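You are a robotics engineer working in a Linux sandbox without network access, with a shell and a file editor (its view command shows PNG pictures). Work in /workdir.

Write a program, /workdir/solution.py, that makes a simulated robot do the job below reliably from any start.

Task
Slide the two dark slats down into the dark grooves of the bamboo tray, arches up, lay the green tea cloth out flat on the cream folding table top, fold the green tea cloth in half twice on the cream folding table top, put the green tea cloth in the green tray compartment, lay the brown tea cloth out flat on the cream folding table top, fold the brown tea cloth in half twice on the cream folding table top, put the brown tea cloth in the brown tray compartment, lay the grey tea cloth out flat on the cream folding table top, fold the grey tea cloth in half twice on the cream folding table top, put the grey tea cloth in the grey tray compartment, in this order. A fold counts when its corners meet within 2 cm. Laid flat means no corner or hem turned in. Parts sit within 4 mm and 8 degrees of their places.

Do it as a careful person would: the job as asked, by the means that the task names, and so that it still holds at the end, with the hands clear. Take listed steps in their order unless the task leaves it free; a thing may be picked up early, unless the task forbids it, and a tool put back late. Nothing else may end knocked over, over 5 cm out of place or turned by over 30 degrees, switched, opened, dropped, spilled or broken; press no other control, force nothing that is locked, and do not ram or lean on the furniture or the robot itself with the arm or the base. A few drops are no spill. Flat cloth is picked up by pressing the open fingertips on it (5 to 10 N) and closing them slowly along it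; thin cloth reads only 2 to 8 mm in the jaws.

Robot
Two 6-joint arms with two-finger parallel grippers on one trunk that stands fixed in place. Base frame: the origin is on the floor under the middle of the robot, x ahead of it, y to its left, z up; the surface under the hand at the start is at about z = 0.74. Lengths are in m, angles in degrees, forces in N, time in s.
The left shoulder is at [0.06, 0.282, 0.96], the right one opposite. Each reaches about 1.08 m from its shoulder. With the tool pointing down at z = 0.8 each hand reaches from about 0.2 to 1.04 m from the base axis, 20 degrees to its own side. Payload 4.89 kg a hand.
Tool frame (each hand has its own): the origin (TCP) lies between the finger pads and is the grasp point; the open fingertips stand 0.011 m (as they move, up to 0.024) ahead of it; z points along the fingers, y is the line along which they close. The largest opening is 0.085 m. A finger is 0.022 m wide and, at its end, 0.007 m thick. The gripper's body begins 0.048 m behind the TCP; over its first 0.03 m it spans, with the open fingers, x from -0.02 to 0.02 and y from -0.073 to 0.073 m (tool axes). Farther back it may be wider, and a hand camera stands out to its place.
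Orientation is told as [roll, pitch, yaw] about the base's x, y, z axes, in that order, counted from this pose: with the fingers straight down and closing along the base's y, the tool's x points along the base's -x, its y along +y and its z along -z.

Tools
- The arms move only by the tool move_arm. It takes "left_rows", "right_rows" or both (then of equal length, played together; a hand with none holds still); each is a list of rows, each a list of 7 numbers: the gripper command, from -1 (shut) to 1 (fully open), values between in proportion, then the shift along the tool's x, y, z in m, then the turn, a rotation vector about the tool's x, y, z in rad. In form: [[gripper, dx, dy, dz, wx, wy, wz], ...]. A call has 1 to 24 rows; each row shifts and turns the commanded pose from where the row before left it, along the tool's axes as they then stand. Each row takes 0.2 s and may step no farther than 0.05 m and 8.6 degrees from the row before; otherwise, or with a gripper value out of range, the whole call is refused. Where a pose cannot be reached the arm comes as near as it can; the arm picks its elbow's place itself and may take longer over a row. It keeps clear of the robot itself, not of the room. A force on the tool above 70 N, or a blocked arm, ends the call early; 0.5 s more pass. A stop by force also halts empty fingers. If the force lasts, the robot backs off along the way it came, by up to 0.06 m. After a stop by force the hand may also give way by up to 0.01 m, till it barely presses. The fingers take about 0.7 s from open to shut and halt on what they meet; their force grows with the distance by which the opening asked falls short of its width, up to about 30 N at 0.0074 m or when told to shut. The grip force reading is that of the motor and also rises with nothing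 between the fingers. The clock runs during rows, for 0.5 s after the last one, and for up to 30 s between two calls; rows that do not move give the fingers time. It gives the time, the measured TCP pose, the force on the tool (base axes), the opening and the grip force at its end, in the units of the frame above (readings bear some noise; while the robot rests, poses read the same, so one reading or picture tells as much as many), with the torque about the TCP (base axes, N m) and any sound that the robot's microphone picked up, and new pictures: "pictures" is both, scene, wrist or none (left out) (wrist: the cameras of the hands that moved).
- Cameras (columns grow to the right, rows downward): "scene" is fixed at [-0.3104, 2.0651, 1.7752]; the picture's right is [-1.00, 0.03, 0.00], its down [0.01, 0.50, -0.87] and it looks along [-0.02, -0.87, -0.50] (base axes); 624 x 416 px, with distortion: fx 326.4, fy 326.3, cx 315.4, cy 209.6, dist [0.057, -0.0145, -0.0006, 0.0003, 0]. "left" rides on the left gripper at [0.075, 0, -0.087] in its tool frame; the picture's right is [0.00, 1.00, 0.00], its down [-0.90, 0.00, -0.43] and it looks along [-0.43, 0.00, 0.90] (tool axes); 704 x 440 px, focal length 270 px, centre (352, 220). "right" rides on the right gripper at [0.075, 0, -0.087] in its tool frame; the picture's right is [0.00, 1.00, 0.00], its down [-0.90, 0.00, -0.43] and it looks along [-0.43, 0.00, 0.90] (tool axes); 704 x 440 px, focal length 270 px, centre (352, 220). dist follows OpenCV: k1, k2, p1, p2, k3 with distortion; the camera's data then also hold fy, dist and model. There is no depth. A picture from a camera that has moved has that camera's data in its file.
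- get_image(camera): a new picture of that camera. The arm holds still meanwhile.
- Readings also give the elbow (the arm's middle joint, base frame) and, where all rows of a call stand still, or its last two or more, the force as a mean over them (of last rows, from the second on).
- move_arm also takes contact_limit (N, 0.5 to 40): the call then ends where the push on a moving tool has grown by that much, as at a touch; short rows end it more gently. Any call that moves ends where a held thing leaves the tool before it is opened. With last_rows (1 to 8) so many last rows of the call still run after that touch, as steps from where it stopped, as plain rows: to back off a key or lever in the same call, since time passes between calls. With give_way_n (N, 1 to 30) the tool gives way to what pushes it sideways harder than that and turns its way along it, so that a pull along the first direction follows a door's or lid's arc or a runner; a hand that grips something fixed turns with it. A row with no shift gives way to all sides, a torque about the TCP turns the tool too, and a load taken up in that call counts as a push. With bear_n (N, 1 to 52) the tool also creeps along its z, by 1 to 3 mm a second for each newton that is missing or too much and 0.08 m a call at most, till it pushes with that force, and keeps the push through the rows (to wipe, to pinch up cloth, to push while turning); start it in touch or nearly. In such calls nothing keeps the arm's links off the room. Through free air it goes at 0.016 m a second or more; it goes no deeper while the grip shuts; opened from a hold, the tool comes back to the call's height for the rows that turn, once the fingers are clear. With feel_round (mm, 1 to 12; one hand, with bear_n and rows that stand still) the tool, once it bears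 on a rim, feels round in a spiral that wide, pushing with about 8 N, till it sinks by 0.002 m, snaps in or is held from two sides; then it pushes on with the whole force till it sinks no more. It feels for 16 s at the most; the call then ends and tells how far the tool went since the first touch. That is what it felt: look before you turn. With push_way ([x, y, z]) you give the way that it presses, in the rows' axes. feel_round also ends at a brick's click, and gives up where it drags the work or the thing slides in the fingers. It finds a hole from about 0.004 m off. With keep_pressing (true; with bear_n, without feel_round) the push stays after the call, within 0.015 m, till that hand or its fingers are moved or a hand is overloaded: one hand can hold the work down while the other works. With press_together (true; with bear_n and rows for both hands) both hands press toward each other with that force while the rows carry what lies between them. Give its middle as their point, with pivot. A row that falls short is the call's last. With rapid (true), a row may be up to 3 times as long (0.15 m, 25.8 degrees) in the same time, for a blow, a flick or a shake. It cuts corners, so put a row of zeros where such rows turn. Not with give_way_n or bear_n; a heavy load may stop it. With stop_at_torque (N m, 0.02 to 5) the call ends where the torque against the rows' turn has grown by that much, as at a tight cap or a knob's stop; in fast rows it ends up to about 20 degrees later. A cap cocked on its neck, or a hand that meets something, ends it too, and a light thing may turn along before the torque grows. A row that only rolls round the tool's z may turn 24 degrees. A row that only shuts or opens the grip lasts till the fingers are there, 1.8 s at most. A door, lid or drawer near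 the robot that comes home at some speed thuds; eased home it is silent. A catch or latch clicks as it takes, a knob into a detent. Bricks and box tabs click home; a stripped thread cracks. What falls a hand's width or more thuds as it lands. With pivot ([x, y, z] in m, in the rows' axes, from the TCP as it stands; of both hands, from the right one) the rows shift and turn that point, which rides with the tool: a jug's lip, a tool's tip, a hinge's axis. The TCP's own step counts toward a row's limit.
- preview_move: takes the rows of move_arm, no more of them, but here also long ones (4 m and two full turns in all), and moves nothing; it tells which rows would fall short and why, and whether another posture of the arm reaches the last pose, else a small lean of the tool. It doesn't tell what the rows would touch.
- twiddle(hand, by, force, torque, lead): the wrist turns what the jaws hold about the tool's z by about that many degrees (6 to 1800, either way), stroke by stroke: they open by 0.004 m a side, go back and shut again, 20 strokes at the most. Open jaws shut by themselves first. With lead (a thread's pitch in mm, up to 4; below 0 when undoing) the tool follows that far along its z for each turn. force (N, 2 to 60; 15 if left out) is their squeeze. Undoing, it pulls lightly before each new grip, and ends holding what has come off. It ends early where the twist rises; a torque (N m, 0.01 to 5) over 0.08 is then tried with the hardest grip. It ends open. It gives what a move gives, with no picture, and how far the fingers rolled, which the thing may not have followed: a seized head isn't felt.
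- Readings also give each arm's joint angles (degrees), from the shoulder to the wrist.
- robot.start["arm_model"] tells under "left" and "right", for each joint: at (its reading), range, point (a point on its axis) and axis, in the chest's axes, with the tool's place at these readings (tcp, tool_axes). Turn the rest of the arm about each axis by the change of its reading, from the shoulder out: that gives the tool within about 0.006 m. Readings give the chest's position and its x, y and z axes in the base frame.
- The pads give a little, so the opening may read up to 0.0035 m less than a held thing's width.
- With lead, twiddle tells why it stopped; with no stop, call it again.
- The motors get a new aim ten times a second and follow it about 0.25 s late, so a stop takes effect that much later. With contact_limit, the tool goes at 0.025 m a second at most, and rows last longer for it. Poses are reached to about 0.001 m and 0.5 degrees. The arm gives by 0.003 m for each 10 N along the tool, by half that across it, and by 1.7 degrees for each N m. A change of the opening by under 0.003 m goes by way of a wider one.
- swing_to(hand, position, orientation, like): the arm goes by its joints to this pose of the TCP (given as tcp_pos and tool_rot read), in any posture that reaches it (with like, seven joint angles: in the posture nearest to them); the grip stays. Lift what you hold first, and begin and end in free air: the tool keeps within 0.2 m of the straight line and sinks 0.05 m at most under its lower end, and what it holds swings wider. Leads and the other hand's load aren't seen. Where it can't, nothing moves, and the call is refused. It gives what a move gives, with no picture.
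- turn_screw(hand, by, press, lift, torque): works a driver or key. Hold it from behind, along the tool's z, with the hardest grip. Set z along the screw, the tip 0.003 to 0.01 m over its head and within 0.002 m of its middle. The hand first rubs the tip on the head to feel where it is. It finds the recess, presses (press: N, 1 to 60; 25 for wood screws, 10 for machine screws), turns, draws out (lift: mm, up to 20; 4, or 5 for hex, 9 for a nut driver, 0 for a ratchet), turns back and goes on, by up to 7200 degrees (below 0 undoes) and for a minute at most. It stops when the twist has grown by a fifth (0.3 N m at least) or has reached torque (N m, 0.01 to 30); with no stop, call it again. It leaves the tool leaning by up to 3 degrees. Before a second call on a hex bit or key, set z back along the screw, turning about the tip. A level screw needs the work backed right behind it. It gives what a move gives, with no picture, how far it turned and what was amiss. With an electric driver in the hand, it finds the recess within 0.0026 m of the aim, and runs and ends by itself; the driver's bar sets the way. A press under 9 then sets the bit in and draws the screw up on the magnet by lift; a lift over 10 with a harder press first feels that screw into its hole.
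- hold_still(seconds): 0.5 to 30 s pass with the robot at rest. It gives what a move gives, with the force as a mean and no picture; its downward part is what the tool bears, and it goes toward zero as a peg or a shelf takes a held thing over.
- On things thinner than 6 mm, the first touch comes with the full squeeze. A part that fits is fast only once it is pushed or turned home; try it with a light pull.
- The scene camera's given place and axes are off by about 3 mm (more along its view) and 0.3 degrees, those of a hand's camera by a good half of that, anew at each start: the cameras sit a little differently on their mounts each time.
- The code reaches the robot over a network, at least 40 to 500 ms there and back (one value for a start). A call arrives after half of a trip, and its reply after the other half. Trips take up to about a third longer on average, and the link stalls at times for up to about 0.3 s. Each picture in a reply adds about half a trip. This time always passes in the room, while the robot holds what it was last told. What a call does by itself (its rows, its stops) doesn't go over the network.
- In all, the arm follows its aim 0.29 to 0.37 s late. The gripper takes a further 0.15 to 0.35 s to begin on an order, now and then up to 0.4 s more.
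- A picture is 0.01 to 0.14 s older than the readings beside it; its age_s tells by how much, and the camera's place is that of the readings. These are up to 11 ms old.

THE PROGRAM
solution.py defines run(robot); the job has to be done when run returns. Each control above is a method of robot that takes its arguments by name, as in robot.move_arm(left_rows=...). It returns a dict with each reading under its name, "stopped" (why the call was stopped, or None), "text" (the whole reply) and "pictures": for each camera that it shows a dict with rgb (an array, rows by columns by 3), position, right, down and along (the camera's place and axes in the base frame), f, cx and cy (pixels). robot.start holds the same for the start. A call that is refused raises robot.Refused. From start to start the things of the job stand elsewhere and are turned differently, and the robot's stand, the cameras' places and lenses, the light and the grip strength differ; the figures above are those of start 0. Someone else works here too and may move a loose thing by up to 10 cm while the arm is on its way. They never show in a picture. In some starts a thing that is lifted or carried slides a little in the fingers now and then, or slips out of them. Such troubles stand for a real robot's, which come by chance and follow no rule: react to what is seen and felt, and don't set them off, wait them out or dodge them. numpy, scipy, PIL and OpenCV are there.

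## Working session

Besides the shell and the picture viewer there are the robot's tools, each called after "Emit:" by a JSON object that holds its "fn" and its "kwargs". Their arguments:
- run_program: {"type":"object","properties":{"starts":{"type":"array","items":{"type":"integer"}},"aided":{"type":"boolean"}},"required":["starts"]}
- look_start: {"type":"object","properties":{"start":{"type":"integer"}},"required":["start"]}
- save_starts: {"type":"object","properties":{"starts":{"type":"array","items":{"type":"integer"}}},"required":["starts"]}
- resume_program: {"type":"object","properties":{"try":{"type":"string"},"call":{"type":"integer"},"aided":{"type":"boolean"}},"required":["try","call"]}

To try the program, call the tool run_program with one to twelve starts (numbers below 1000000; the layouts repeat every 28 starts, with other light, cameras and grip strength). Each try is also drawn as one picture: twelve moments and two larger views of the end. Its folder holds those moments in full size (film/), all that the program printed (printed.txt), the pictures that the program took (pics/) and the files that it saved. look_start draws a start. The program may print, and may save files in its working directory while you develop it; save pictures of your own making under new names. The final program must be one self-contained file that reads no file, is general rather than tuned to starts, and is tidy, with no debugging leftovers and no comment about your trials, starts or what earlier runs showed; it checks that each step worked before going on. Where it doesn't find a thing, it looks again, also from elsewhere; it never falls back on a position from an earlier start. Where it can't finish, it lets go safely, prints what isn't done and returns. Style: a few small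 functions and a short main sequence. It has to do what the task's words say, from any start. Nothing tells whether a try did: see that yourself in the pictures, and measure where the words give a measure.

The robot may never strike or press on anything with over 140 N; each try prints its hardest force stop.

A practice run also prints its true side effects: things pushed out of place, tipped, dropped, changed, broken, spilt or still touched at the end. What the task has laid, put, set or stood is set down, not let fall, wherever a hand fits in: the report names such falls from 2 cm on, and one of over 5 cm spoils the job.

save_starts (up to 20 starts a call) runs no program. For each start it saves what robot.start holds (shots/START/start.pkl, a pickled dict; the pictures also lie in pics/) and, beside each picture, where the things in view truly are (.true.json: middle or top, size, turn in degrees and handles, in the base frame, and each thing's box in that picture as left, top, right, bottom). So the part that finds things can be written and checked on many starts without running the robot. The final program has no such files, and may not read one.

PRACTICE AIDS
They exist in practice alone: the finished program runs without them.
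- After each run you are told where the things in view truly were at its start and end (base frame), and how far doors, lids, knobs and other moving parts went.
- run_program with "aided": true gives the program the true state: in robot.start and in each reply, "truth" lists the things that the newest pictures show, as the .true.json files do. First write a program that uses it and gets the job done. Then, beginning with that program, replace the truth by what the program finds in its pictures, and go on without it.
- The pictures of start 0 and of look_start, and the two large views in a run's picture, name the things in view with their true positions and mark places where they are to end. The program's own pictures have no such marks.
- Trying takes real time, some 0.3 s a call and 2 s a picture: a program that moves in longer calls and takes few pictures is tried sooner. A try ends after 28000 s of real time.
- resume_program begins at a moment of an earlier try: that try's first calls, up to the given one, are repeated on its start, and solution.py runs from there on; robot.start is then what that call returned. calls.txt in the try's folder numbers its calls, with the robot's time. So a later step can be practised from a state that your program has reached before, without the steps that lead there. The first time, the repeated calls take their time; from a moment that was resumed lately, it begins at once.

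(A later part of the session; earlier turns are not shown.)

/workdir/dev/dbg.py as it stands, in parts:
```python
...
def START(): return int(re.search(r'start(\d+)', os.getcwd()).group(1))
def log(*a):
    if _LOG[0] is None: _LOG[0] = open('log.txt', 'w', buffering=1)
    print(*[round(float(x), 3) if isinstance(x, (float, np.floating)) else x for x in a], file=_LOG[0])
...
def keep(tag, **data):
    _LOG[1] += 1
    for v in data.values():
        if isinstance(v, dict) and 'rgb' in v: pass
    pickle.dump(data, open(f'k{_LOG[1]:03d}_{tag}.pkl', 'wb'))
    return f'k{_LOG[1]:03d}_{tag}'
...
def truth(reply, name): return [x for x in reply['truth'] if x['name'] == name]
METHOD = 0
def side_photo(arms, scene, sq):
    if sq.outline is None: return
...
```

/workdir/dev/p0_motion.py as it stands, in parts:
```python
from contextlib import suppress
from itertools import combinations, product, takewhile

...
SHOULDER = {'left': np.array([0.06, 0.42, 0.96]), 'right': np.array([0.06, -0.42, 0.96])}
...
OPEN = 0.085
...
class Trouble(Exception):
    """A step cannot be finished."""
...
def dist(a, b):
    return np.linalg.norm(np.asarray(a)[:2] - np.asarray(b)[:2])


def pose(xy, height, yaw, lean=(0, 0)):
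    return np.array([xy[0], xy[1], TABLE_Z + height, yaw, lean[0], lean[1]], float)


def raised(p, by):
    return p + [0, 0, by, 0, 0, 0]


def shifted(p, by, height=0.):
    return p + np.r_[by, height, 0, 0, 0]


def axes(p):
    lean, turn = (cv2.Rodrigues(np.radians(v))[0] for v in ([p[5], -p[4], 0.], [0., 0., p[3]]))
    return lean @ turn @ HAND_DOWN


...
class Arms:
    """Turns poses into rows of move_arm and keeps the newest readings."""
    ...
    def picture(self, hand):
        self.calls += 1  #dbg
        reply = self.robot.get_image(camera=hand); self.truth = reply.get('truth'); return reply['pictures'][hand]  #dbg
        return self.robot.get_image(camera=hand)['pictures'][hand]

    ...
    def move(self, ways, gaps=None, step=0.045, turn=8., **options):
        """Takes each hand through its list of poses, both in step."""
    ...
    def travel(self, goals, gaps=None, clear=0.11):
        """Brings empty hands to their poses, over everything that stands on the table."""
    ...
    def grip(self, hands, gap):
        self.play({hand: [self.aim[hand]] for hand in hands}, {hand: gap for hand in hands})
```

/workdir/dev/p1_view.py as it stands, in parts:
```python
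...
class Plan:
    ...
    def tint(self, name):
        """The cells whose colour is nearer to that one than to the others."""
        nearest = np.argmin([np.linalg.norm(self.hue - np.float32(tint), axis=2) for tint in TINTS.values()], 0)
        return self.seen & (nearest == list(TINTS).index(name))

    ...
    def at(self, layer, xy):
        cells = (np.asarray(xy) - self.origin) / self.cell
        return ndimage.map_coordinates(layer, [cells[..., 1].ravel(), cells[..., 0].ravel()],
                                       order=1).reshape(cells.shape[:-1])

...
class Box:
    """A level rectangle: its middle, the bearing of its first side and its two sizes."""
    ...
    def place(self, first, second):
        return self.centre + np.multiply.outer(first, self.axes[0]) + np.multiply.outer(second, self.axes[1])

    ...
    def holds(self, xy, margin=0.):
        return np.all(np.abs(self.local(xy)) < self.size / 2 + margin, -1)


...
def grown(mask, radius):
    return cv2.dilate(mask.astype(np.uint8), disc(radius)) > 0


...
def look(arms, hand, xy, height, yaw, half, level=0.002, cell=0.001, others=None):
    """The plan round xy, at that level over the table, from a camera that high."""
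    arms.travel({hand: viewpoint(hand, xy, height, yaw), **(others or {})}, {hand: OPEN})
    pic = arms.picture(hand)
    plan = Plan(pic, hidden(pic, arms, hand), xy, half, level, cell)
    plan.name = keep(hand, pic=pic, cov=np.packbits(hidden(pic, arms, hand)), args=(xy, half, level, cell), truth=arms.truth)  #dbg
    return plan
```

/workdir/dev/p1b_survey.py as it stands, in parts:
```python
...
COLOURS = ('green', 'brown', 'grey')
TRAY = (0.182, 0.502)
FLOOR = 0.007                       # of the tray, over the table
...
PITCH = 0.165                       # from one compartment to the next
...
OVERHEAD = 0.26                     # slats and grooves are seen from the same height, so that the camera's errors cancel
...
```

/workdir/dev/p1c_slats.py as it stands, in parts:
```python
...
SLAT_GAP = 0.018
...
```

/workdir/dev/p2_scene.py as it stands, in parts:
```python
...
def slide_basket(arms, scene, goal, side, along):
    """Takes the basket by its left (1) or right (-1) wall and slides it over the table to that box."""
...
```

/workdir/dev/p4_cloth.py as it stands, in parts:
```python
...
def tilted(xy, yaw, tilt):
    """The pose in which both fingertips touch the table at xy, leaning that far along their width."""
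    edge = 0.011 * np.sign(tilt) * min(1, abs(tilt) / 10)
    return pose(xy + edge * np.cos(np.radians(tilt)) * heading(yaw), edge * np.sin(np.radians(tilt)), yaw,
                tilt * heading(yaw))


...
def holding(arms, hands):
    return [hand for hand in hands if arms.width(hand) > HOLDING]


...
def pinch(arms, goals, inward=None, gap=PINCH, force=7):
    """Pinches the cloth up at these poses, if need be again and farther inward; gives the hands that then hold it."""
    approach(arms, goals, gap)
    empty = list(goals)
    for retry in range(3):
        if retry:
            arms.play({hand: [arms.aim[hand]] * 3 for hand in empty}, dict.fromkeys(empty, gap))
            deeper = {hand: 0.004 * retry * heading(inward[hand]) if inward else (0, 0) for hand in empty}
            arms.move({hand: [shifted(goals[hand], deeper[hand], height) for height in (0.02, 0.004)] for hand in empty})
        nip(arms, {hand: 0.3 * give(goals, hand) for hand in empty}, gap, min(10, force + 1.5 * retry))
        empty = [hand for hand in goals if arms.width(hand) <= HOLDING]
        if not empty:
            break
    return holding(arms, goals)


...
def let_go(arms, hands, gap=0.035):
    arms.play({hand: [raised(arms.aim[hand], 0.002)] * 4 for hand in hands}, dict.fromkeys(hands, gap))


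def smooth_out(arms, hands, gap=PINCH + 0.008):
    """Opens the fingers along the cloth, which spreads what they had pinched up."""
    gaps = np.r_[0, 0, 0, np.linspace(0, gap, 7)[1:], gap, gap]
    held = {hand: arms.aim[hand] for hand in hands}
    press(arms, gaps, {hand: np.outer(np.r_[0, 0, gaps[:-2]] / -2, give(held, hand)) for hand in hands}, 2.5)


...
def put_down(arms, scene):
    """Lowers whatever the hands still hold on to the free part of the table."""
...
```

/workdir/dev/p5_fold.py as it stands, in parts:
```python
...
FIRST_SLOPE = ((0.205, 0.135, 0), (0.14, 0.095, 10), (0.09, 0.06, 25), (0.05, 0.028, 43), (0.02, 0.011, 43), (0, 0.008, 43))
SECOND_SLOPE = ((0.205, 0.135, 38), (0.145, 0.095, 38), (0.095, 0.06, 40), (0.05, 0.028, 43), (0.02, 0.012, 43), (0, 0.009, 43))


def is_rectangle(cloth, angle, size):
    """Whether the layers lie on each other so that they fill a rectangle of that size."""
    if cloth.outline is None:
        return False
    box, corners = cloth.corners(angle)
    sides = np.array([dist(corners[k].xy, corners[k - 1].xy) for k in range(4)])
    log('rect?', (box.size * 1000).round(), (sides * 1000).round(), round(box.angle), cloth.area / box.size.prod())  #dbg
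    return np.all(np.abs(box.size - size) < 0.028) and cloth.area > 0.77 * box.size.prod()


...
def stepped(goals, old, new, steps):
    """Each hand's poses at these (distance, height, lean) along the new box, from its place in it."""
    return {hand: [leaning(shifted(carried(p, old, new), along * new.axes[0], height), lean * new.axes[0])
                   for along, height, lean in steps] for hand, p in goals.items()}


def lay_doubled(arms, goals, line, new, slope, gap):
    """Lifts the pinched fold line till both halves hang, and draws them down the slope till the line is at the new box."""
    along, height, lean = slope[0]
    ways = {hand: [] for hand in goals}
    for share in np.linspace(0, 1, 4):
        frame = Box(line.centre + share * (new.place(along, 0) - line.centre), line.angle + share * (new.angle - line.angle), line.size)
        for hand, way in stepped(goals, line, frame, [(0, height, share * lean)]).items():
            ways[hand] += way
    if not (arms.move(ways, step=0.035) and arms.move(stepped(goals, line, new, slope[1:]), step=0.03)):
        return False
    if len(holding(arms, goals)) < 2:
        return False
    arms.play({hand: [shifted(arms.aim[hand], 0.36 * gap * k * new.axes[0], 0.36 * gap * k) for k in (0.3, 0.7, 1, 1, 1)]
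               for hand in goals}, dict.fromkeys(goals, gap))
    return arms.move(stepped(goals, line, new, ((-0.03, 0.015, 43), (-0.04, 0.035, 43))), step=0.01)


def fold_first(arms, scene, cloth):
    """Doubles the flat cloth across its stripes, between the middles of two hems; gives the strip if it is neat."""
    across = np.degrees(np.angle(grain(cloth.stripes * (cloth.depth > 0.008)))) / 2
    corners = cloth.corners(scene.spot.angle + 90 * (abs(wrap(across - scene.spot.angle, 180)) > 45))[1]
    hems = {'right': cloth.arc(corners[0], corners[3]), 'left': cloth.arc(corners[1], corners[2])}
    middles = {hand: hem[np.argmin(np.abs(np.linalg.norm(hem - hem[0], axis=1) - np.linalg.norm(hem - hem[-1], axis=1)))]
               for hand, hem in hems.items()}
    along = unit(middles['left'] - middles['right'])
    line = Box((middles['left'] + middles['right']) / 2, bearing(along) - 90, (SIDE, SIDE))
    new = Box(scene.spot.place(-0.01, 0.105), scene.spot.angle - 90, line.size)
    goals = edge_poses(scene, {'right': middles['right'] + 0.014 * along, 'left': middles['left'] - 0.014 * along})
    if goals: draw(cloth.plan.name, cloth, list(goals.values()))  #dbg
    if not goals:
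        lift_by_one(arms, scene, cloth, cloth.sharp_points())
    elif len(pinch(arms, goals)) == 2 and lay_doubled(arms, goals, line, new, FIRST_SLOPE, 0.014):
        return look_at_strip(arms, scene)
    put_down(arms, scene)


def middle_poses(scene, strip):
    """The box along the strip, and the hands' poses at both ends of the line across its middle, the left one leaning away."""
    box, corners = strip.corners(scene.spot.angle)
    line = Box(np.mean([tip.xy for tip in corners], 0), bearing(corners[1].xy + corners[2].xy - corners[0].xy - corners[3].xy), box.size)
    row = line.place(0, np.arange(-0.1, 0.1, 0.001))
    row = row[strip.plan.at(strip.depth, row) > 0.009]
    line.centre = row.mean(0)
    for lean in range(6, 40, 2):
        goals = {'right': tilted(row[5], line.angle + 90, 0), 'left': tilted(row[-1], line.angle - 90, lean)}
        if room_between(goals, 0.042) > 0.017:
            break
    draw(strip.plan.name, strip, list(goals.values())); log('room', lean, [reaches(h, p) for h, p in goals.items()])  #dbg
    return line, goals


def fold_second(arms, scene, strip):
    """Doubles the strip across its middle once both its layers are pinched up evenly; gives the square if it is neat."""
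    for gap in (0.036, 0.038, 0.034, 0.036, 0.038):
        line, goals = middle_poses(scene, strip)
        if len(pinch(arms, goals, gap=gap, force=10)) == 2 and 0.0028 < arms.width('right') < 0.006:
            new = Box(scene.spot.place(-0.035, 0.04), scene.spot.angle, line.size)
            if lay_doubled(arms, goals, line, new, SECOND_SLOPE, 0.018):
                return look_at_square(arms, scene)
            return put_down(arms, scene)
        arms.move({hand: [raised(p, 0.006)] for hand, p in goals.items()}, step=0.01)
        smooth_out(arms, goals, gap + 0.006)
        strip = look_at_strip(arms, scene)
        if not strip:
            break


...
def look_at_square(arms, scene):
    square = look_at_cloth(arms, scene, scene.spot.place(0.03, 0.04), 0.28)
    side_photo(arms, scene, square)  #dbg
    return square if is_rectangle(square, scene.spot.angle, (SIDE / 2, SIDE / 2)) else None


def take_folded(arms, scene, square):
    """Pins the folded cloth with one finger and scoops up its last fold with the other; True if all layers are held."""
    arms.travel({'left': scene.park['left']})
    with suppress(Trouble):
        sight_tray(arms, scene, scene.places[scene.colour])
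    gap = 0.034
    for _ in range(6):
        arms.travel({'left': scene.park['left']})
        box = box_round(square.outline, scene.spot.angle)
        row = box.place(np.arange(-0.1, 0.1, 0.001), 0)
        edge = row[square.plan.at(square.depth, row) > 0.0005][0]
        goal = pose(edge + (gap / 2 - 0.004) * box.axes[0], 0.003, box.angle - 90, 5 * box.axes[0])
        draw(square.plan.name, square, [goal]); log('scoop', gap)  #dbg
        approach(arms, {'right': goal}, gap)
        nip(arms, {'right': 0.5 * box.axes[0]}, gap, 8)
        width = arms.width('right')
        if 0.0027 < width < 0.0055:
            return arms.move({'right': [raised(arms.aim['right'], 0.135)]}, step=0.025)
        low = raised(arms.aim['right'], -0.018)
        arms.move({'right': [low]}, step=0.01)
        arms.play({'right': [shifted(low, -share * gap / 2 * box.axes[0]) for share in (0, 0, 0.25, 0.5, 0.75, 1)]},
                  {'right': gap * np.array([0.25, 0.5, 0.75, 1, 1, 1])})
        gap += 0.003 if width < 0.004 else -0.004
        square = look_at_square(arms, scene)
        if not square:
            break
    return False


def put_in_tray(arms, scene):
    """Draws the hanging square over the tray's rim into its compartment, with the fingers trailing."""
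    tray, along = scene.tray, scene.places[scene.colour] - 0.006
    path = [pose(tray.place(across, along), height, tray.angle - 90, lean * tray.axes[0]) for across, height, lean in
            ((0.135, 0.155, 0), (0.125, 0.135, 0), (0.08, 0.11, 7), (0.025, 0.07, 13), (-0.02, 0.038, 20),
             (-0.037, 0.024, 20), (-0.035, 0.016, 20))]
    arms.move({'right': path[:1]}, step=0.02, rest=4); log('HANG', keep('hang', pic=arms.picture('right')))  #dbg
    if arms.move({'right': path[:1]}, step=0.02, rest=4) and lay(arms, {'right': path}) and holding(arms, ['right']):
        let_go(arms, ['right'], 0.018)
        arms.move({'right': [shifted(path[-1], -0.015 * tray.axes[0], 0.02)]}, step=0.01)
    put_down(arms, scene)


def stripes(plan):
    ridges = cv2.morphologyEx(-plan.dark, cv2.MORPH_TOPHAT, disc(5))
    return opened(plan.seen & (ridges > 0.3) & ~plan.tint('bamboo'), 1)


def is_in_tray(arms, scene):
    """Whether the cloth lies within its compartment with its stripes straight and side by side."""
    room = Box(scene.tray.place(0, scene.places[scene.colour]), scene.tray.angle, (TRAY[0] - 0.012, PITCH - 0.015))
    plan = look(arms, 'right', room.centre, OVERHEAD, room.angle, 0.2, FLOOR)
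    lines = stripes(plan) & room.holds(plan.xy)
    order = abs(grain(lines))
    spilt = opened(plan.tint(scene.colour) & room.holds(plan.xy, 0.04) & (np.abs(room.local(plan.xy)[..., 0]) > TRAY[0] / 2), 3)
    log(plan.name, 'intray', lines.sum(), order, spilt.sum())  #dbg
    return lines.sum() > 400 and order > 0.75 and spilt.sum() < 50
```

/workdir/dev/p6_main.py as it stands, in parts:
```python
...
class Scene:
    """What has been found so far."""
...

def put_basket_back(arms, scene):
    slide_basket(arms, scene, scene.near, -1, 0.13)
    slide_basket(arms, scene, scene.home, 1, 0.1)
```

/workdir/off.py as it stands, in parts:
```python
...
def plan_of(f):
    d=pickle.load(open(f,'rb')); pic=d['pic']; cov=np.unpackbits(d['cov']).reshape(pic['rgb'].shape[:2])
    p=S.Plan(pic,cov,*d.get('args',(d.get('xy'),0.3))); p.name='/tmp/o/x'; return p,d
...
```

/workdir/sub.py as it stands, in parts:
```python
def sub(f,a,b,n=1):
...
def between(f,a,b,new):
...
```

View /workdir/v/a.jpg

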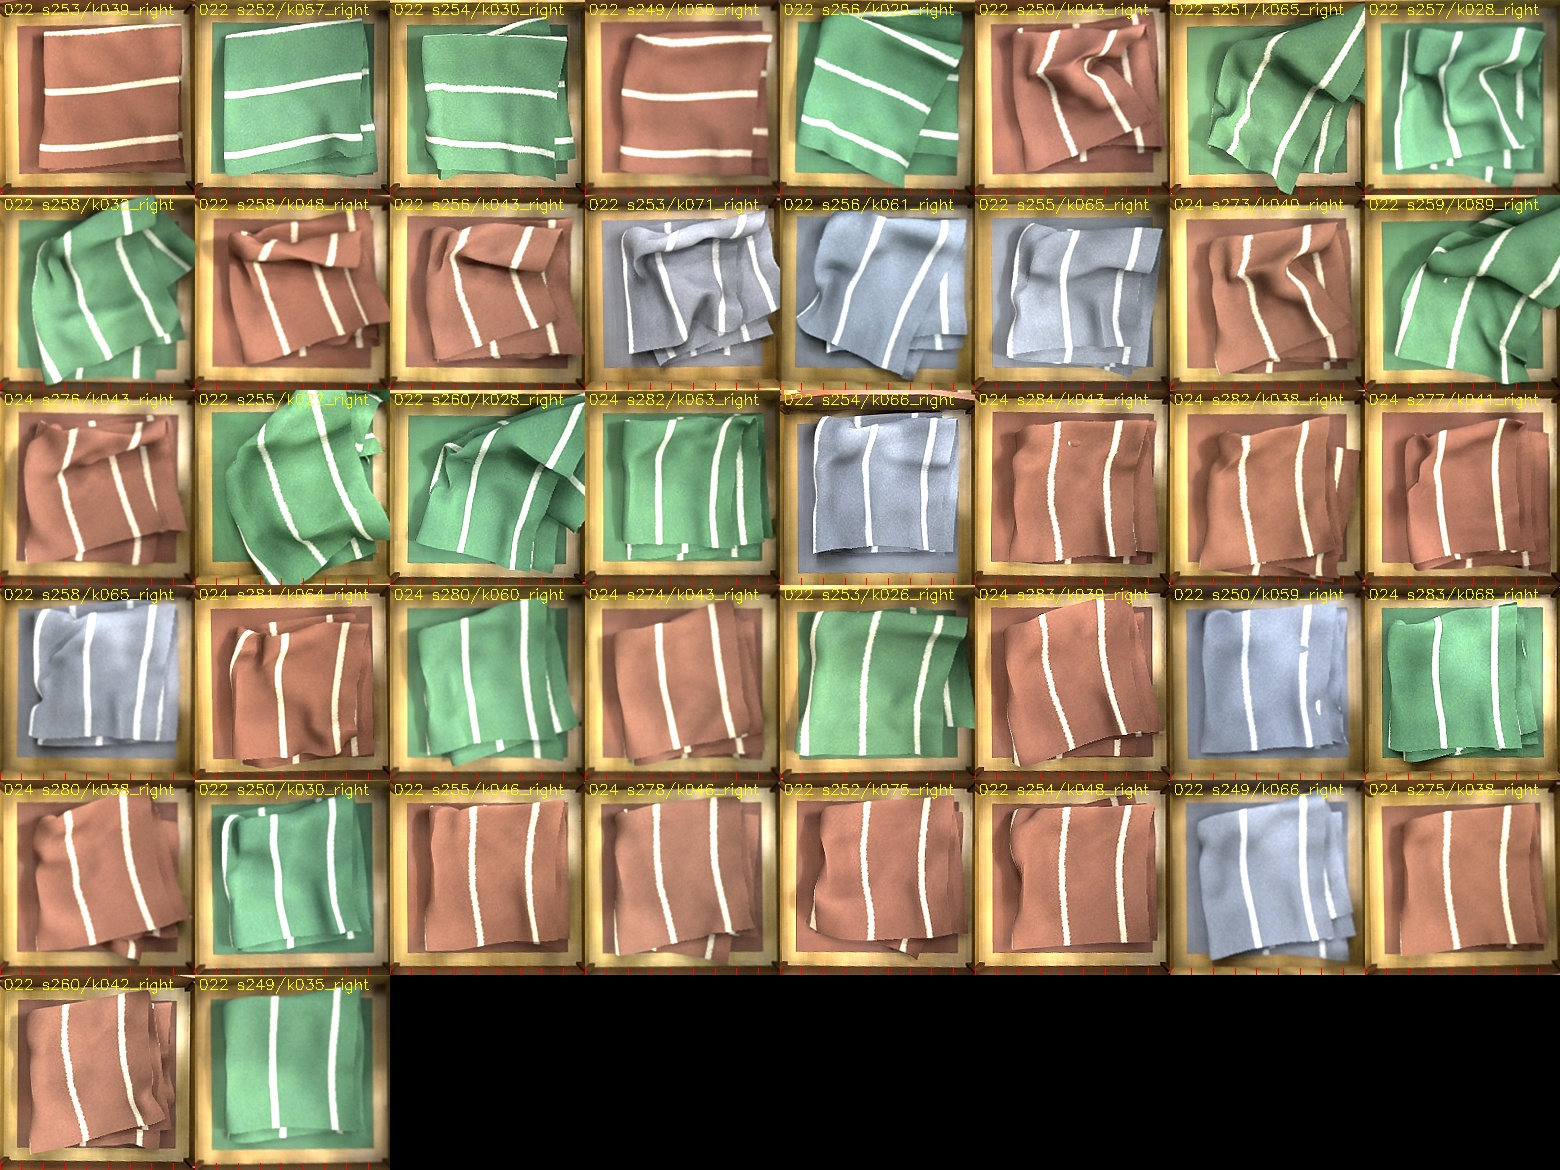

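```bash
cd /workdir
python3 - <<'E'
from sub import *
between('p5_fold.py','SECOND_SLOPE = ','\n\n\ndef is_rectangle','SECOND_SLOPE = ((0.225, 0.125, 45), (0.115, 0.085, 45), (0.07, 0.058, 45), (0.035, 0.028, 43), (0.012, 0.012, 43), (0, 0.009, 43))')
between('p5_fold.py','def is_in_tray',None,'''def is_in_tray(arms, scene):
    """Whether the cloth lies in its compartment, off the rims, with both its upper stripes straight and whole."""
    room = Box(scene.tray.place(0, scene.places[scene.colour]), scene.tray.angle, (TRAY[0] - 0.012, PITCH - 0.015))
    plan = look(arms, 'right', room.centre, OVERHEAD, room.angle, 0.2, FLOOR)
    lines = grown(stripes(plan) & room.holds(plan.xy), 3) * 1.
    across, along = np.mgrid[-0.075:0.075:0.001, -0.075:0.075:0.001]
    lengths = np.array([plan.at(lines, room.place(across + slant * along, along)).sum(1) for slant in np.linspace(-0.3, 0.3, 21)])
    length = np.minimum(lengths[:, :-52], ndimage.maximum_filter(lengths, (7, 17))[:, 52:]).max()
    spilt = plan.at(plan.tint(scene.colour) * 1., room.place(np.array([[-0.092], [0.092]]), along[0])).sum()
    log(plan.name, 'intray', length, spilt)  #dbg
    return length > 116 and spilt < 15
''')
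between('p5_fold.py','def lay_doubled','    if len(holding(arms, goals)) < 2','''def draw_taut(arms, way):
    """Draws the left hand that way in small steps till the cloth pulls; gives by how much."""
    pull = lambda: (arms.force('right') - arms.force('left'))[:2] @ way / 2
    start, slack = dict(arms.aim), pull()
    log('HANG2', keep('slack', pic=arms.picture('right')), slack)  #dbg
    for by in (0.003, 0.006, 0.009):
        arms.move({'left': [shifted(start['left'], by * way)], 'right': [start['right']]}, rest=2)
        log('taut', by, pull() - slack, arms.width('right') * 1000, arms.width('left') * 1000)  #dbg
        if pull() > slack + 1:
            break
    log('HANG2', keep('taut', pic=arms.picture('right')))  #dbg
    return by


def lay_doubled(arms, goals, line, new, slope, gap):
    """Lifts the pinched fold line till both halves hang, and draws them down the slope till the line is at the new box."""
    along, height, lean = slope[0]
    ways = {hand: [] for hand in goals}
    for share in np.linspace(0, 1, 4):
        frame = Box(line.centre + share * (new.place(along, 0) - line.centre), line.angle + share * (new.angle - line.angle), line.size)
        for hand, way in stepped(goals, line, frame, [(0, height, share * lean)]).items():
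            ways[hand] += way
    if not arms.move(ways, step=0.035, rest=3):
        return False
    if slope is SECOND_SLOPE and TAUT:
        goals = {**goals, 'left': shifted(goals['left'], draw_taut(arms, new.axes[1]) * line.axes[1])}
    if not arms.move(stepped(goals, line, new, slope[1:]), step=0.03):
        return False
''')
between('p5_fold.py','    row = row[strip.plan.at(strip.depth, row) > 0.009]','        if room_between','''    row = row[strip.plan.at(strip.depth, row) > 0.003][10:][-106:]
    line.centre = row.mean(0)
    for lean in range(6, 40, 2):
        goals = {'right': tilted(row[0], line.angle + 90, 0), 'left': tilted(row[-1], line.angle - 90, lean)}
''')
between('p5_fold.py','    for gap in (0.036, 0.038','            new = Box','''    gap, force = 0.036, FORCE
    for _ in range(6):
        line, goals = middle_poses(scene, strip)
        held, width = pinch(arms, goals, gap=gap, force=force), arms.width('right')
        if len(held) == 2 and 0.0028 < width < 0.0062:
''')
sub('p5_fold.py','''        smooth_out(arms, goals, gap + 0.006)
''','''        smooth_out(arms, goals, gap + 0.006)
        gap, force = (min(0.038, gap + 0.001), min(16, force + 3)) if width < 0.004 else (gap - 0.002, 10)
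''')
sub('p4_cloth.py','min(10, force + 1.5 * retry)','force + 1.5 * retry')
sub('p5_fold.py','''    for _ in range(6):
        arms.travel({'left': scene.park['left']})
        box''','''    for tries in range(6):
        arms.travel({'left': scene.park['left']})
        box''')
sub('p5_fold.py','if 0.0027 < width < 0.0055:','if 0.0027 < width < (0.0055 if tries < 3 else 0.008):')
sub('p5_fold.py','''    side_photo(arms, scene, square)  #dbg
''','')
sub('p5_fold.py','''    arms.move({'right': path[:1]}, step=0.02, rest=4); log(''','''    arms.move({'right': path[:1]}, step=0.02, rest=1); log(''')
sub('dbg.py','METHOD = 0\n','TAUT, FORCE = True, 10\n')
between('p6_main.py','def put_basket_back',None,'''def put_basket_back(arms, scene):
    if dist(scene.basket.centre, scene.aside.centre) < 0.15:
        slide_basket(arms, scene, scene.near, -1, 0.13)
    slide_basket(arms, scene, scene.home, 1, 0.1)


def clear_hands(arms, scene):
    """Sets down what is still held and takes the open hands up, clear of everything."""
    if scene.home:
        put_down(arms, scene)
    for hand in holding(arms, SHOULDER):
        if not arms.gap[hand]:
            arms.move({hand: [pose(arms.aim[hand], 0, arms.aim[hand][3])]}, step=0.005, contact_limit=3)
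            let_go(arms, [hand], SLAT_GAP)
    arms.travel({hand: raised(p, 0.02) for hand, p in arms.aim.items()}, clear=0.2)
    arms.grip(SHOULDER, OPEN)


def run(robot):
    arms, scene = Arms(robot), Scene()
    steps = [('finding the tray', find_tray), ('seating the slats', seat_slats), ('clearing the table', survey_table),
             *((f'putting the {colour} cloth away', partial(put_away, colour=colour)) for colour in COLOURS),
             ('putting the basket back', put_basket_back)]
    try:
        while steps:
            steps[0][1](arms, scene)
            steps.pop(0)
    except (Trouble, robot.Refused) as trouble:
        print(f'Stopped: {trouble}. Not done:', ', '.join(name for name, _ in steps))
    else:
        print('The slats are seated and the three cloths lie folded in the tray.')
    with suppress(Trouble, robot.Refused):
        clear_hands(arms, scene)
''')
sub('p0_motion.py','from itertools','from functools import partial\nfrom itertools')
open('dev/e22.py','w').write('''
ORDER = list(range(287, 299))
_run = run
def run(robot):
    global is_flat, check_time, is_in_tray, put_away, look_at_square
    n = ORDER.index(START()) if START() in ORDER else 1
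    log(time.ctime()); t0 = time.time(); late = lambda m: time.time() - t0 > m * 60
    def check_time(arms):
        if late(47): raise Trouble('cap')
    flat, tray, away = is_flat, is_in_tray, put_away
    is_flat = lambda cloth, angle, slack: flat(cloth, angle, min(1, 0.3 + 2 * slack))
    is_in_tray = lambda *a: tray(*a) or True
    def put_away(arms, scene, colour):
        global FORCE, TAUT
        k = COLOURS.index(colour)
        FORCE, TAUT = (10, 14)[(n + k) % 2], (n // 2 + k) % 3 > 0
        log('VARIANT', f'{FORCE}{"T" if TAUT else "-"}')
        if not late(41): away(arms, scene, colour)
    _run(robot)
    log(time.ctime())
''')
E
./build.sh dev/e22.py; python3 - <<'E'
import sys,re,glob,types,numpy as np
sys.path.insert(0,'/workdir'); import off; S=off.S
S.log=lambda *a:print(*a)
for run in ('022','024'):
  for d in sorted(glob.glob(f'/workdir/runs/{run}_start*')):
    col=None
    for l in open(d+'/log.txt'):
        m=re.match(r'k\d+_right fetch (\w+)',l)
        if m: col=m[1]
        m=re.match(r'(k\d+)_right intray',l)
        if m:
            plan,dd=off.plan_of(f'{d}/{m[1]}_right.pkl'); plan.name=d[-12:]+'/'+m[1]+' '+col
            S.look=lambda *a,**k:plan
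            S.is_in_tray(None,types.SimpleNamespace(tray=S.Box(dd['args'][0],45,S.TRAY),places={col:0},colour=col))
E
mkdir -p /tmp/f/000_start287; cd /tmp/f/000_start287; rm -f *; python3 /workdir/faketest.py 14; grep -c . log.txt; grep -E "ROOM|room|taut|VARIANT" log.txt | head -30
```

```text
022_start249/k035 green intray 130.1582566232706 0.0
022_start249/k050 brown intray 39.686362666149456 0.0
022_start249/k066 grey intray 134.12805862503473 0.0
022_start250/k030 green intray 128.0853396474824 0.0
022_start250/k043 brown intray 70.52386261048238 0.0
022_start250/k059 grey intray 131.6510338132835 0.0
022_start251/k065 green intray 78.78191231785885 82.25991542179175
022_start252/k057 green intray 37.54552463600846 0.0
022_start252/k075 brown intray 132.14961316717833 0.0
022_start253/k026 green intray 131.41890704438103 0.8500548441405371
022_start253/k039 brown intray 37.30872459569849 0.0
022_start253/k071 grey intray 87.07038838440899 13.50154088035384
022_start254/k030 green intray 42.94466441724344 0.0
022_start254/k048 brown intray 131.54751695403388 0.0
022_start254/k066 grey intray 119.90524540797418 0.0
022_start255/k027 green intray 108.12856414058965 12.62181520338694
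022_start255/k046 brown intray 133.56803488064526 0.0
022_start255/k065 grey intray 111.59391764785042 0.0
022_start256/k029 green intray 40.44938864866713 0.0
022_start256/k043 brown intray 74.86191875693156 0.0
022_start256/k061 grey intray 95.6006107965017 0.0
022_start257/k028 green intray 79.94381926246069 0.0
022_start258/k032 green intray 89.58363437797627 18.290801177760414
022_start258/k048 brown intray 68.64496359607203 0.31062673827712795
022_start258/k065 grey intray 121.43279423394463 0.0
022_start259/k089 green intray 90.12200332703455 72.13653382914829
022_start260/k028 green intray 99.83803557339792 92.08276626085791
022_start260/k042 brown intray 135.11040243725247 0.0
024_start273/k040 brown intray 105.39824380246844 0.0
024_start274/k043 brown intray 127.26341406762424 0.0
024_start275/k038 brown intray 131.79956097676057 0.0
024_start276/k043 brown intray 106.89302176220448 0.0
024_start277/k041 brown intray 118.60433123801243 0.0
024_start278/k046 brown intray 129.32635786350207 0.0
024_start280/k038 brown intray 127.39599292123903 0.0
024_start280/k060 green intray 118.97459390367409 0.0
024_start281/k064 brown intray 126.09908680464962 0.0
024_start282/k038 brown intray 125.40747018274307 0.0
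024_start282/k063 green intray 118.03286889923683 0.0
024_start283/k039 brown intray 128.51953133958068 0.0
024_start283/k068 green intray 126.08923312381792 0.0
024_start284/k043 brown intray 128.44832540588055 0.0
The slats are seated and the three cloths lie folded in the tray.
502
VARIANT 10-
  #51 t100 n12 3.3/0s L 0.664 0.318 h0.256 y-44 l0 w2.0 R 0.552 0.206 h0.256 y-44 l0 w2.0 ROOM -0.002
room 12 [np.True_, np.True_]
VARIANT 14T
  #171 t357 n12 3.3/0s L 0.664 0.319 h0.256 y-45 l0 w2.0 R 0.552 0.206 h0.256 y-45 l0 w2.0 ROOM -0.002
room 12 [np.True_, np.True_]
taut 0.003 0.0 3.0 2.0
taut 0.006 0.0 3.0 2.0
taut 0.009 0.0 3.0 2.0
HANG2 k030_taut
VARIANT 10T
  #296 t620 n12 3.3/0s L 0.664 0.318 h0.256 y-44 l0 w2.0 R 0.552 0.206 h0.256 y-44 l0 w2.0 ROOM -0.002
room 12 [np.True_, np.True_]
taut 0.003 0.0 3.0 2.0
taut 0.006 0.0 3.0 2.0
taut 0.009 0.0 3.0 2.0
HANG2 k046_taut
```

Emit:
{"fn": "run_program", "kwargs": {"starts": [287,288,289,290,291,292,293,294,295,296,297,298], "aided": true}}

```text
start 287: the program ran to its end; ended at 1120 s after 525 calls; force stops 0; side effects: none; picture: runs/027_start287/film.png
truly, at the start (base frame, m): bamboo tray middle [0.634, -0.222, 0.756], turned -134.0 degrees; dark slat middle [0.419, 0.003, 0.765], turned -135.0 degrees; dark slat middle [0.455, -0.018, 0.765], turned -135.0 degrees; green tea cloth middle [0.781, 0.092, 0.758]; cream folding table top top [0.992, 0.152, 0.74], turned -135.0 degrees; green tray compartment top [0.516, -0.106, 0.747], turned -134.0 degrees; brown tea cloth middle [0.864, -0.061, 0.758]; brown tray compartment top [0.634, -0.222, 0.747], turned -134.0 degrees; grey tea cloth middle [0.95, -0.207, 0.761]; grey tray compartment top [0.752, -0.338, 0.747], turned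 -134.0 degrees; narrow basket middle [0.864, -0.055, 0.757], turned -151.0 degrees
truly, at the end (base frame, m): bamboo tray middle [0.634, -0.222, 0.756], turned -134.0 degrees; dark slat middle [0.576, -0.164, 0.768], turned -134.0 degrees; dark slat middle [0.694, -0.279, 0.768], turned -134.0 degrees; green tea cloth middle [0.522, -0.109, 0.752]; cream folding table top top [0.992, 0.152, 0.74], turned -135.0 degrees; green tray compartment top [0.517, -0.106, 0.747], turned -134.0 degrees; brown tea cloth middle [0.635, -0.223, 0.753]; brown tray compartment top [0.634, -0.222, 0.747], turned -134.0 degrees; grey tea cloth middle [0.95, -0.205, 0.761]; grey tray compartment top [0.752, -0.338, 0.747], turned -134.0 degrees; narrow basket middle [0.864, -0.053, 0.757], turned -151.0 degrees
The slats are seated and the three cloths lie folded in the tray.

start 288: the program ran to its end; ended at 987 s after 433 calls; force stops 0; side effects: none; picture: runs/027_start288/film.png
truly, at the start (base frame, m): bamboo tray middle [0.649, -0.233, 0.756], turned -135.0 degrees; dark slat middle [0.419, 0.003, 0.765], turned -135.0 degrees; dark slat middle [0.447, -0.025, 0.765], turned -135.0 degrees; green tea cloth middle [0.709, 0.145, 0.758]; cream folding table top top [0.992, 0.152, 0.74], turned -135.0 degrees; green tray compartment top [0.532, -0.117, 0.747], turned -135.0 degrees; brown tea cloth middle [0.803, -0.002, 0.758]; brown tray compartment top [0.649, -0.233, 0.747], turned -135.0 degrees; grey tea cloth middle [0.898, -0.142, 0.761]; grey tray compartment top [0.766, -0.349, 0.747], turned -135.0 degrees; narrow basket middle [0.802, 0.004, 0.757], turned -147.0 degrees
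truly, at the end (base frame, m): bamboo tray middle [0.649, -0.232, 0.756], turned -135.0 degrees; dark slat middle [0.591, -0.174, 0.768], turned -135.0 degrees; dark slat middle [0.708, -0.289, 0.768], turned -135.0 degrees; green tea cloth middle [0.532, -0.108, 0.752]; cream folding table top top [0.992, 0.152, 0.74], turned -135.0 degrees; green tray compartment top [0.532, -0.116, 0.747], turned -135.0 degrees; brown tea cloth middle [0.656, -0.227, 0.753]; brown tray compartment top [0.649, -0.232, 0.747], turned -135.0 degrees; grey tea cloth middle [0.701, 0.141, 0.762]; grey tray compartment top [0.766, -0.348, 0.747], turned -135.0 degrees
Stopped: cap. Not done: putting the grey cloth away, putting the basket back

start 289: the program ran to its end; ended at 1051 s after 493 calls; force stops 0; side effects: none; picture: runs/027_start289/film.png
truly, at the start (base frame, m): bamboo tray middle [0.658, -0.169, 0.756], turned -135.0 degrees; dark slat middle [0.397, 0.09, 0.761], turned -134.0 degrees; dark slat middle [0.461, 0.024, 0.761], turned -137.0 degrees; green tea cloth middle [0.705, 0.09, 0.758]; cream folding table top top [0.992, 0.223, 0.74], turned -135.0 degrees; green tray compartment top [0.542, -0.053, 0.747], turned -135.0 degrees; brown tea cloth middle [0.819, -0.043, 0.758]; brown tray compartment top [0.658, -0.169, 0.747], turned -135.0 degrees; grey tea cloth middle [0.932, -0.168, 0.761]; grey tray compartment top [0.775, -0.286, 0.747], turned -135.0 degrees; narrow basket middle [0.817, -0.037, 0.757], turned -139.0 degrees
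truly, at the end (base frame, m): bamboo tray middle [0.661, -0.168, 0.756], turned -135.0 degrees; dark slat middle [0.602, -0.11, 0.768], turned -135.0 degrees; dark slat middle [0.719, -0.227, 0.768], turned -135.0 degrees; green tea cloth middle [0.559, -0.048, 0.753]; cream folding table top top [0.992, 0.223, 0.74], turned -135.0 degrees; green tray compartment top [0.544, -0.052, 0.747], turned -135.0 degrees; brown tea cloth middle [0.666, -0.166, 0.752]; brown tray compartment top [0.661, -0.168, 0.747], turned -135.0 degrees; grey tea cloth middle [0.79, -0.282, 0.752]; grey tray compartment top [0.777, -0.285, 0.747], turned -135.0 degrees; narrow basket middle [0.818, -0.039, 0.757], turned -139.0 degrees
The slats are seated and the three cloths lie folded in the tray.

start 290: the program ran to its end; ended at 1106 s after 526 calls; force stops 0; side effects: none; picture: runs/027_start290/film.png
truly, at the start (base frame, m): bamboo tray middle [0.633, -0.227, 0.756], turned -136.0 degrees; dark slat middle [0.419, 0.003, 0.765], turned -135.0 degrees; dark slat middle [0.447, -0.025, 0.765], turned -135.0 degrees; green tea cloth middle [0.675, 0.103, 0.758]; cream folding table top top [0.992, 0.152, 0.74], turned -135.0 degrees; green tray compartment top [0.518, -0.109, 0.747], turned -136.0 degrees; brown tea cloth middle [0.821, 0.008, 0.758]; brown tray compartment top [0.633, -0.227, 0.747], turned -136.0 degrees; grey tea cloth middle [0.965, -0.08, 0.761]; grey tray compartment top [0.748, -0.345, 0.747], turned -136.0 degrees
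truly, at the end (base frame, m): bamboo tray middle [0.635, -0.226, 0.756], turned -136.0 degrees; dark slat middle [0.578, -0.167, 0.768], turned -136.0 degrees; dark slat middle [0.693, -0.285, 0.768], turned -136.0 degrees; green tea cloth middle [0.528, -0.102, 0.753]; cream folding table top top [0.992, 0.152, 0.74], turned -135.0 degrees; green tray compartment top [0.52, -0.108, 0.747], turned -136.0 degrees; brown tea cloth middle [0.64, -0.219, 0.752]; brown tray compartment top [0.635, -0.226, 0.747], turned -136.0 degrees; grey tea cloth middle [0.758, -0.337, 0.753]; grey tray compartment top [0.75, -0.344, 0.747], turned -136.0 degrees; narrow basket middle [0.813, 0.011, 0.757], turned -123.0 degrees
The slats are seated and the three cloths lie folded in the tray.

start 291: the program ran to its end; ended at 976 s after 443 calls; force stops 0; side effects: none; picture: runs/027_start291/film.png
truly, at the start (base frame, m): bamboo tray middle [0.591, -0.171, 0.756], turned -135.0 degrees; dark slat middle [0.348, 0.074, 0.765], turned -135.0 degrees; dark slat middle [0.376, 0.045, 0.765], turned -135.0 degrees; green tea cloth middle [0.623, 0.243, 0.758]; cream folding table top top [0.922, 0.223, 0.74], turned -135.0 degrees; green tray compartment top [0.475, -0.055, 0.747], turned -135.0 degrees; brown tea cloth middle [0.72, 0.098, 0.758]; brown tray compartment top [0.591, -0.171, 0.747], turned -135.0 degrees; grey tea cloth middle [0.818, -0.04, 0.761]; grey tray compartment top [0.708, -0.288, 0.747], turned -135.0 degrees; narrow basket middle [0.719, 0.104, 0.757], turned -146.0 degrees
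truly, at the end (base frame, m): bamboo tray middle [0.593, -0.171, 0.756], turned -135.0 degrees; dark slat middle [0.535, -0.113, 0.768], turned -135.0 degrees; dark slat middle [0.652, -0.228, 0.768], turned -135.0 degrees; green tea cloth middle [0.488, -0.047, 0.753]; cream folding table top top [0.922, 0.223, 0.74], turned -135.0 degrees; green tray compartment top [0.476, -0.054, 0.747], turned -135.0 degrees; brown tea cloth middle [0.595, -0.169, 0.752]; brown tray compartment top [0.593, -0.171, 0.747], turned -135.0 degrees; grey tea cloth middle [0.719, -0.296, 0.754]; grey tray compartment top [0.71, -0.287, 0.747], turned -135.0 degrees; narrow basket middle [0.721, 0.101, 0.757], turned -145.0 degrees
The slats are seated and the three cloths lie folded in the tray.

start 292: the program ran to its end; ended at 1034 s after 529 calls; force stops 0; side effects: none; picture: runs/027_start292/film.png
truly, at the start (base frame, m): bamboo tray middle [0.615, -0.194, 0.756], turned -135.0 degrees; dark slat middle [0.383, 0.038, 0.765], turned -135.0 degrees; dark slat middle [0.412, 0.01, 0.765], turned -135.0 degrees; green tea cloth middle [0.692, 0.138, 0.758]; cream folding table top top [0.957, 0.188, 0.74], turned -135.0 degrees; green tray compartment top [0.499, -0.077, 0.747], turned -135.0 degrees; brown tea cloth middle [0.815, 0.015, 0.758]; brown tray compartment top [0.615, -0.194, 0.747], turned -135.0 degrees; grey tea cloth middle [0.939, -0.101, 0.761]; grey tray compartment top [0.732, -0.31, 0.747], turned -135.0 degrees; narrow basket middle [0.813, 0.021, 0.757], turned -134.0 degrees
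truly, at the end (base frame, m): bamboo tray middle [0.62, -0.19, 0.756], turned -135.0 degrees; dark slat middle [0.563, -0.131, 0.768], turned -135.0 degrees; dark slat middle [0.678, -0.249, 0.768], turned -136.0 degrees; green tea cloth middle [0.515, -0.073, 0.754]; cream folding table top top [0.957, 0.188, 0.74], turned -135.0 degrees; green tray compartment top [0.504, -0.072, 0.747], turned -135.0 degrees; brown tea cloth middle [0.62, -0.189, 0.752]; brown tray compartment top [0.62, -0.19, 0.747], turned -135.0 degrees; grey tea cloth middle [0.936, -0.103, 0.761]; grey tray compartment top [0.736, -0.308, 0.747], turned -135.0 degrees; narrow basket middle [0.812, 0.02, 0.757], turned -135.0 degrees
The slats are seated and the three cloths lie folded in the tray.

start 293: the program ran to its end; ended at 1012 s after 490 calls; force stops 0; side effects: none; picture: runs/027_start293/film.png
truly, at the start (base frame, m): bamboo tray middle [0.644, -0.241, 0.756], turned -136.0 degrees; dark slat middle [0.419, 0.003, 0.765], turned -135.0 degrees; dark slat middle [0.447, -0.025, 0.765], turned -135.0 degrees; green tea cloth middle [0.78, 0.086, 0.758]; cream folding table top top [0.992, 0.152, 0.74], turned -135.0 degrees; green tray compartment top [0.528, -0.124, 0.747], turned -136.0 degrees; brown tea cloth middle [0.886, -0.053, 0.758]; brown tray compartment top [0.644, -0.241, 0.747], turned -136.0 degrees; grey tea cloth middle [0.993, -0.184, 0.761]; grey tray compartment top [0.759, -0.359, 0.747], turned -136.0 degrees; narrow basket middle [0.885, -0.047, 0.757], turned -142.0 degrees
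truly, at the end (base frame, m): bamboo tray middle [0.643, -0.241, 0.756], turned -136.0 degrees; dark slat middle [0.586, -0.181, 0.768], turned -135.0 degrees; dark slat middle [0.701, -0.299, 0.768], turned -136.0 degrees; green tea cloth middle [0.536, -0.126, 0.752]; cream folding table top top [0.992, 0.152, 0.74], turned -135.0 degrees; green tray compartment top [0.528, -0.123, 0.747], turned -136.0 degrees; brown tea cloth middle [0.647, -0.239, 0.752]; brown tray compartment top [0.643, -0.241, 0.747], turned -136.0 degrees; grey tea cloth middle [0.766, -0.356, 0.755]; grey tray compartment top [0.759, -0.359, 0.747], turned -136.0 degrees; narrow basket middle [0.883, -0.052, 0.757], turned -142.0 degrees
The slats are seated and the three cloths lie folded in the tray.

start 294: the program ran to its end; ended at 892 s after 442 calls; force stops 0; side effects: none; picture: runs/027_start294/film.png
truly, at the start (base frame, m): bamboo tray middle [0.615, -0.123, 0.756], turned -135.0 degrees; dark slat middle [0.383, 0.109, 0.765], turned -135.0 degrees; dark slat middle [0.412, 0.081, 0.765], turned -135.0 degrees; green tea cloth middle [0.601, 0.172, 0.758]; cream folding table top top [0.957, 0.258, 0.74], turned -135.0 degrees; green tray compartment top [0.499, -0.006, 0.747], turned -135.0 degrees; brown tea cloth middle [0.731, 0.056, 0.758]; brown tray compartment top [0.615, -0.123, 0.747], turned -135.0 degrees; grey tea cloth middle [0.861, -0.052, 0.761]; grey tray compartment top [0.732, -0.24, 0.747], turned -135.0 degrees; narrow basket middle [0.729, 0.062, 0.757], turned -131.0 degrees
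truly, at the end (base frame, m): bamboo tray middle [0.617, -0.122, 0.756], turned -135.0 degrees; dark slat middle [0.559, -0.063, 0.768], turned -135.0 degrees; dark slat middle [0.676, -0.18, 0.768], turned -135.0 degrees; green tea cloth middle [0.501, 0.0, 0.752]; cream folding table top top [0.957, 0.258, 0.74], turned -135.0 degrees; green tray compartment top [0.5, -0.005, 0.747], turned -135.0 degrees; brown tea cloth middle [0.626, -0.119, 0.753]; brown tray compartment top [0.617, -0.122, 0.747], turned -135.0 degrees; grey tea cloth middle [0.667, 0.193, 0.744]; grey tray compartment top [0.734, -0.239, 0.747], turned -135.0 degrees
Stopped: cap. Not done: putting the grey cloth away, putting the basket back

start 295: the program ran to its end; ended at 897 s after 413 calls; force stops 0; side effects: none; picture: runs/027_start295/film.png
truly, at the start (base frame, m): bamboo tray middle [0.651, -0.229, 0.756], turned -135.0 degrees; dark slat middle [0.419, 0.003, 0.765], turned -135.0 degrees; dark slat middle [0.447, -0.025, 0.765], turned -135.0 degrees; green tea cloth middle [0.615, 0.066, 0.758]; cream folding table top top [0.992, 0.152, 0.74], turned -135.0 degrees; green tray compartment top [0.534, -0.112, 0.747], turned -135.0 degrees; brown tea cloth middle [0.739, -0.056, 0.758]; brown tray compartment top [0.651, -0.229, 0.747], turned -135.0 degrees; grey tea cloth middle [0.864, -0.171, 0.761]; grey tray compartment top [0.767, -0.346, 0.747], turned -135.0 degrees; narrow basket middle [0.737, -0.05, 0.757], turned -134.0 degrees
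truly, at the end (base frame, m): bamboo tray middle [0.652, -0.228, 0.756], turned -135.0 degrees; dark slat middle [0.593, -0.17, 0.768], turned -135.0 degrees; dark slat middle [0.71, -0.286, 0.768], turned -135.0 degrees; green tea cloth middle [0.538, -0.104, 0.753]; cream folding table top top [0.992, 0.152, 0.74], turned -135.0 degrees; green tray compartment top [0.535, -0.111, 0.747], turned -135.0 degrees; brown tea cloth middle [0.657, -0.22, 0.753]; brown tray compartment top [0.652, -0.228, 0.747], turned -135.0 degrees; grey tea cloth middle [0.776, -0.346, 0.754]; grey tray compartment top [0.768, -0.345, 0.747], turned -135.0 degrees; narrow basket middle [0.739, -0.047, 0.757], turned -134.0 degrees
The slats are seated and the three cloths lie folded in the tray.

start 296: the program ran to its end; ended at 1077 s after 488 calls; force stops 0; side effects: none; picture: runs/027_start296/film.png
truly, at the start (base frame, m): bamboo tray middle [0.651, -0.229, 0.756], turned -135.0 degrees; dark slat middle [0.395, 0.024, 0.761], turned -135.0 degrees; dark slat middle [0.447, -0.025, 0.765], turned -135.0 degrees; green tea cloth middle [0.629, 0.079, 0.758]; cream folding table top top [0.992, 0.152, 0.74], turned -135.0 degrees; green tray compartment top [0.534, -0.112, 0.747], turned -135.0 degrees; brown tea cloth middle [0.772, -0.021, 0.758]; brown tray compartment top [0.651, -0.229, 0.747], turned -135.0 degrees; grey tea cloth middle [0.914, -0.113, 0.761]; grey tray compartment top [0.767, -0.346, 0.747], turned -135.0 degrees; narrow basket middle [0.769, -0.015, 0.757], turned -124.0 degrees
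truly, at the end (base frame, m): bamboo tray middle [0.652, -0.23, 0.756], turned -135.0 degrees; dark slat middle [0.594, -0.172, 0.768], turned -134.0 degrees; dark slat middle [0.711, -0.288, 0.768], turned -135.0 degrees; green tea cloth middle [0.54, -0.11, 0.753]; cream folding table top top [0.992, 0.152, 0.74], turned -135.0 degrees; green tray compartment top [0.534, -0.114, 0.747], turned -135.0 degrees; brown tea cloth middle [0.768, -0.026, 0.758]; brown tray compartment top [0.652, -0.23, 0.747], turned -135.0 degrees; grey tea cloth middle [0.908, -0.121, 0.761]; grey tray compartment top [0.769, -0.346, 0.747], turned -135.0 degrees; narrow basket middle [0.765, -0.02, 0.757], turned -125.0 degrees
The slats are seated and the three cloths lie folded in the tray.

start 297: the program ran to its end; ended at 1053 s after 520 calls; force stops 0; side effects: none; picture: runs/027_start297/film.png
truly, at the start (base frame, m): bamboo tray middle [0.657, -0.244, 0.756], turned -134.0 degrees; dark slat middle [0.413, 0.036, 0.761], turned -138.0 degrees; dark slat middle [0.447, -0.025, 0.765], turned -135.0 degrees; green tea cloth middle [0.695, 0.068, 0.758]; cream folding table top top [0.992, 0.152, 0.74], turned -135.0 degrees; green tray compartment top [0.538, -0.13, 0.747], turned -134.0 degrees; brown tea cloth middle [0.832, -0.04, 0.758]; brown tray compartment top [0.657, -0.244, 0.747], turned -134.0 degrees; grey tea cloth middle [0.968, -0.14, 0.761]; grey tray compartment top [0.775, -0.359, 0.747], turned -134.0 degrees; narrow basket middle [0.83, -0.034, 0.757], turned -128.0 degrees
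truly, at the end (base frame, m): bamboo tray middle [0.657, -0.244, 0.756], turned -134.0 degrees; dark slat middle [0.598, -0.187, 0.768], turned -134.0 degrees; dark slat middle [0.717, -0.301, 0.768], turned -134.0 degrees; green tea cloth middle [0.539, -0.129, 0.756]; cream folding table top top [0.992, 0.152, 0.74], turned -135.0 degrees; green tray compartment top [0.538, -0.129, 0.747], turned -134.0 degrees; brown tea cloth middle [0.656, -0.236, 0.754]; brown tray compartment top [0.657, -0.244, 0.747], turned -134.0 degrees; grey tea cloth middle [0.967, -0.144, 0.761]; grey tray compartment top [0.775, -0.359, 0.747], turned -134.0 degrees; narrow basket middle [0.829, -0.036, 0.757], turned -128.0 degrees
The slats are seated and the three cloths lie folded in the tray.

start 298: the program ran to its end; ended at 1011 s after 456 calls; force stops 0; side effects: none; picture: runs/027_start298/film.png
truly, at the start (base frame, m): bamboo tray middle [0.615, -0.194, 0.756], turned -135.0 degrees; dark slat middle [0.383, 0.038, 0.765], turned -135.0 degrees; dark slat middle [0.412, 0.01, 0.765], turned -135.0 degrees; green tea cloth middle [0.651, 0.194, 0.758]; cream folding table top top [0.957, 0.188, 0.74], turned -135.0 degrees; green tray compartment top [0.499, -0.077, 0.747], turned -135.0 degrees; brown tea cloth middle [0.78, 0.077, 0.758]; brown tray compartment top [0.615, -0.194, 0.747], turned -135.0 degrees; grey tea cloth middle [0.909, -0.033, 0.761]; grey tray compartment top [0.732, -0.31, 0.747], turned -135.0 degrees; narrow basket middle [0.778, 0.083, 0.757], turned -132.0 degrees
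truly, at the end (base frame, m): bamboo tray middle [0.615, -0.194, 0.756], turned -135.0 degrees; dark slat middle [0.558, -0.135, 0.768], turned -135.0 degrees; dark slat middle [0.674, -0.252, 0.768], turned -135.0 degrees; green tea cloth middle [0.504, -0.081, 0.753]; cream folding table top top [0.957, 0.188, 0.74], turned -135.0 degrees; green tray compartment top [0.499, -0.077, 0.747], turned -135.0 degrees; brown tea cloth middle [0.62, -0.198, 0.752]; brown tray compartment top [0.615, -0.194, 0.747], turned -135.0 degrees; grey tea cloth middle [0.613, 0.158, 0.747]; grey tray compartment top [0.732, -0.31, 0.747], turned -135.0 degrees
Stopped: cap. Not done: putting the grey cloth away, putting the basket back
```

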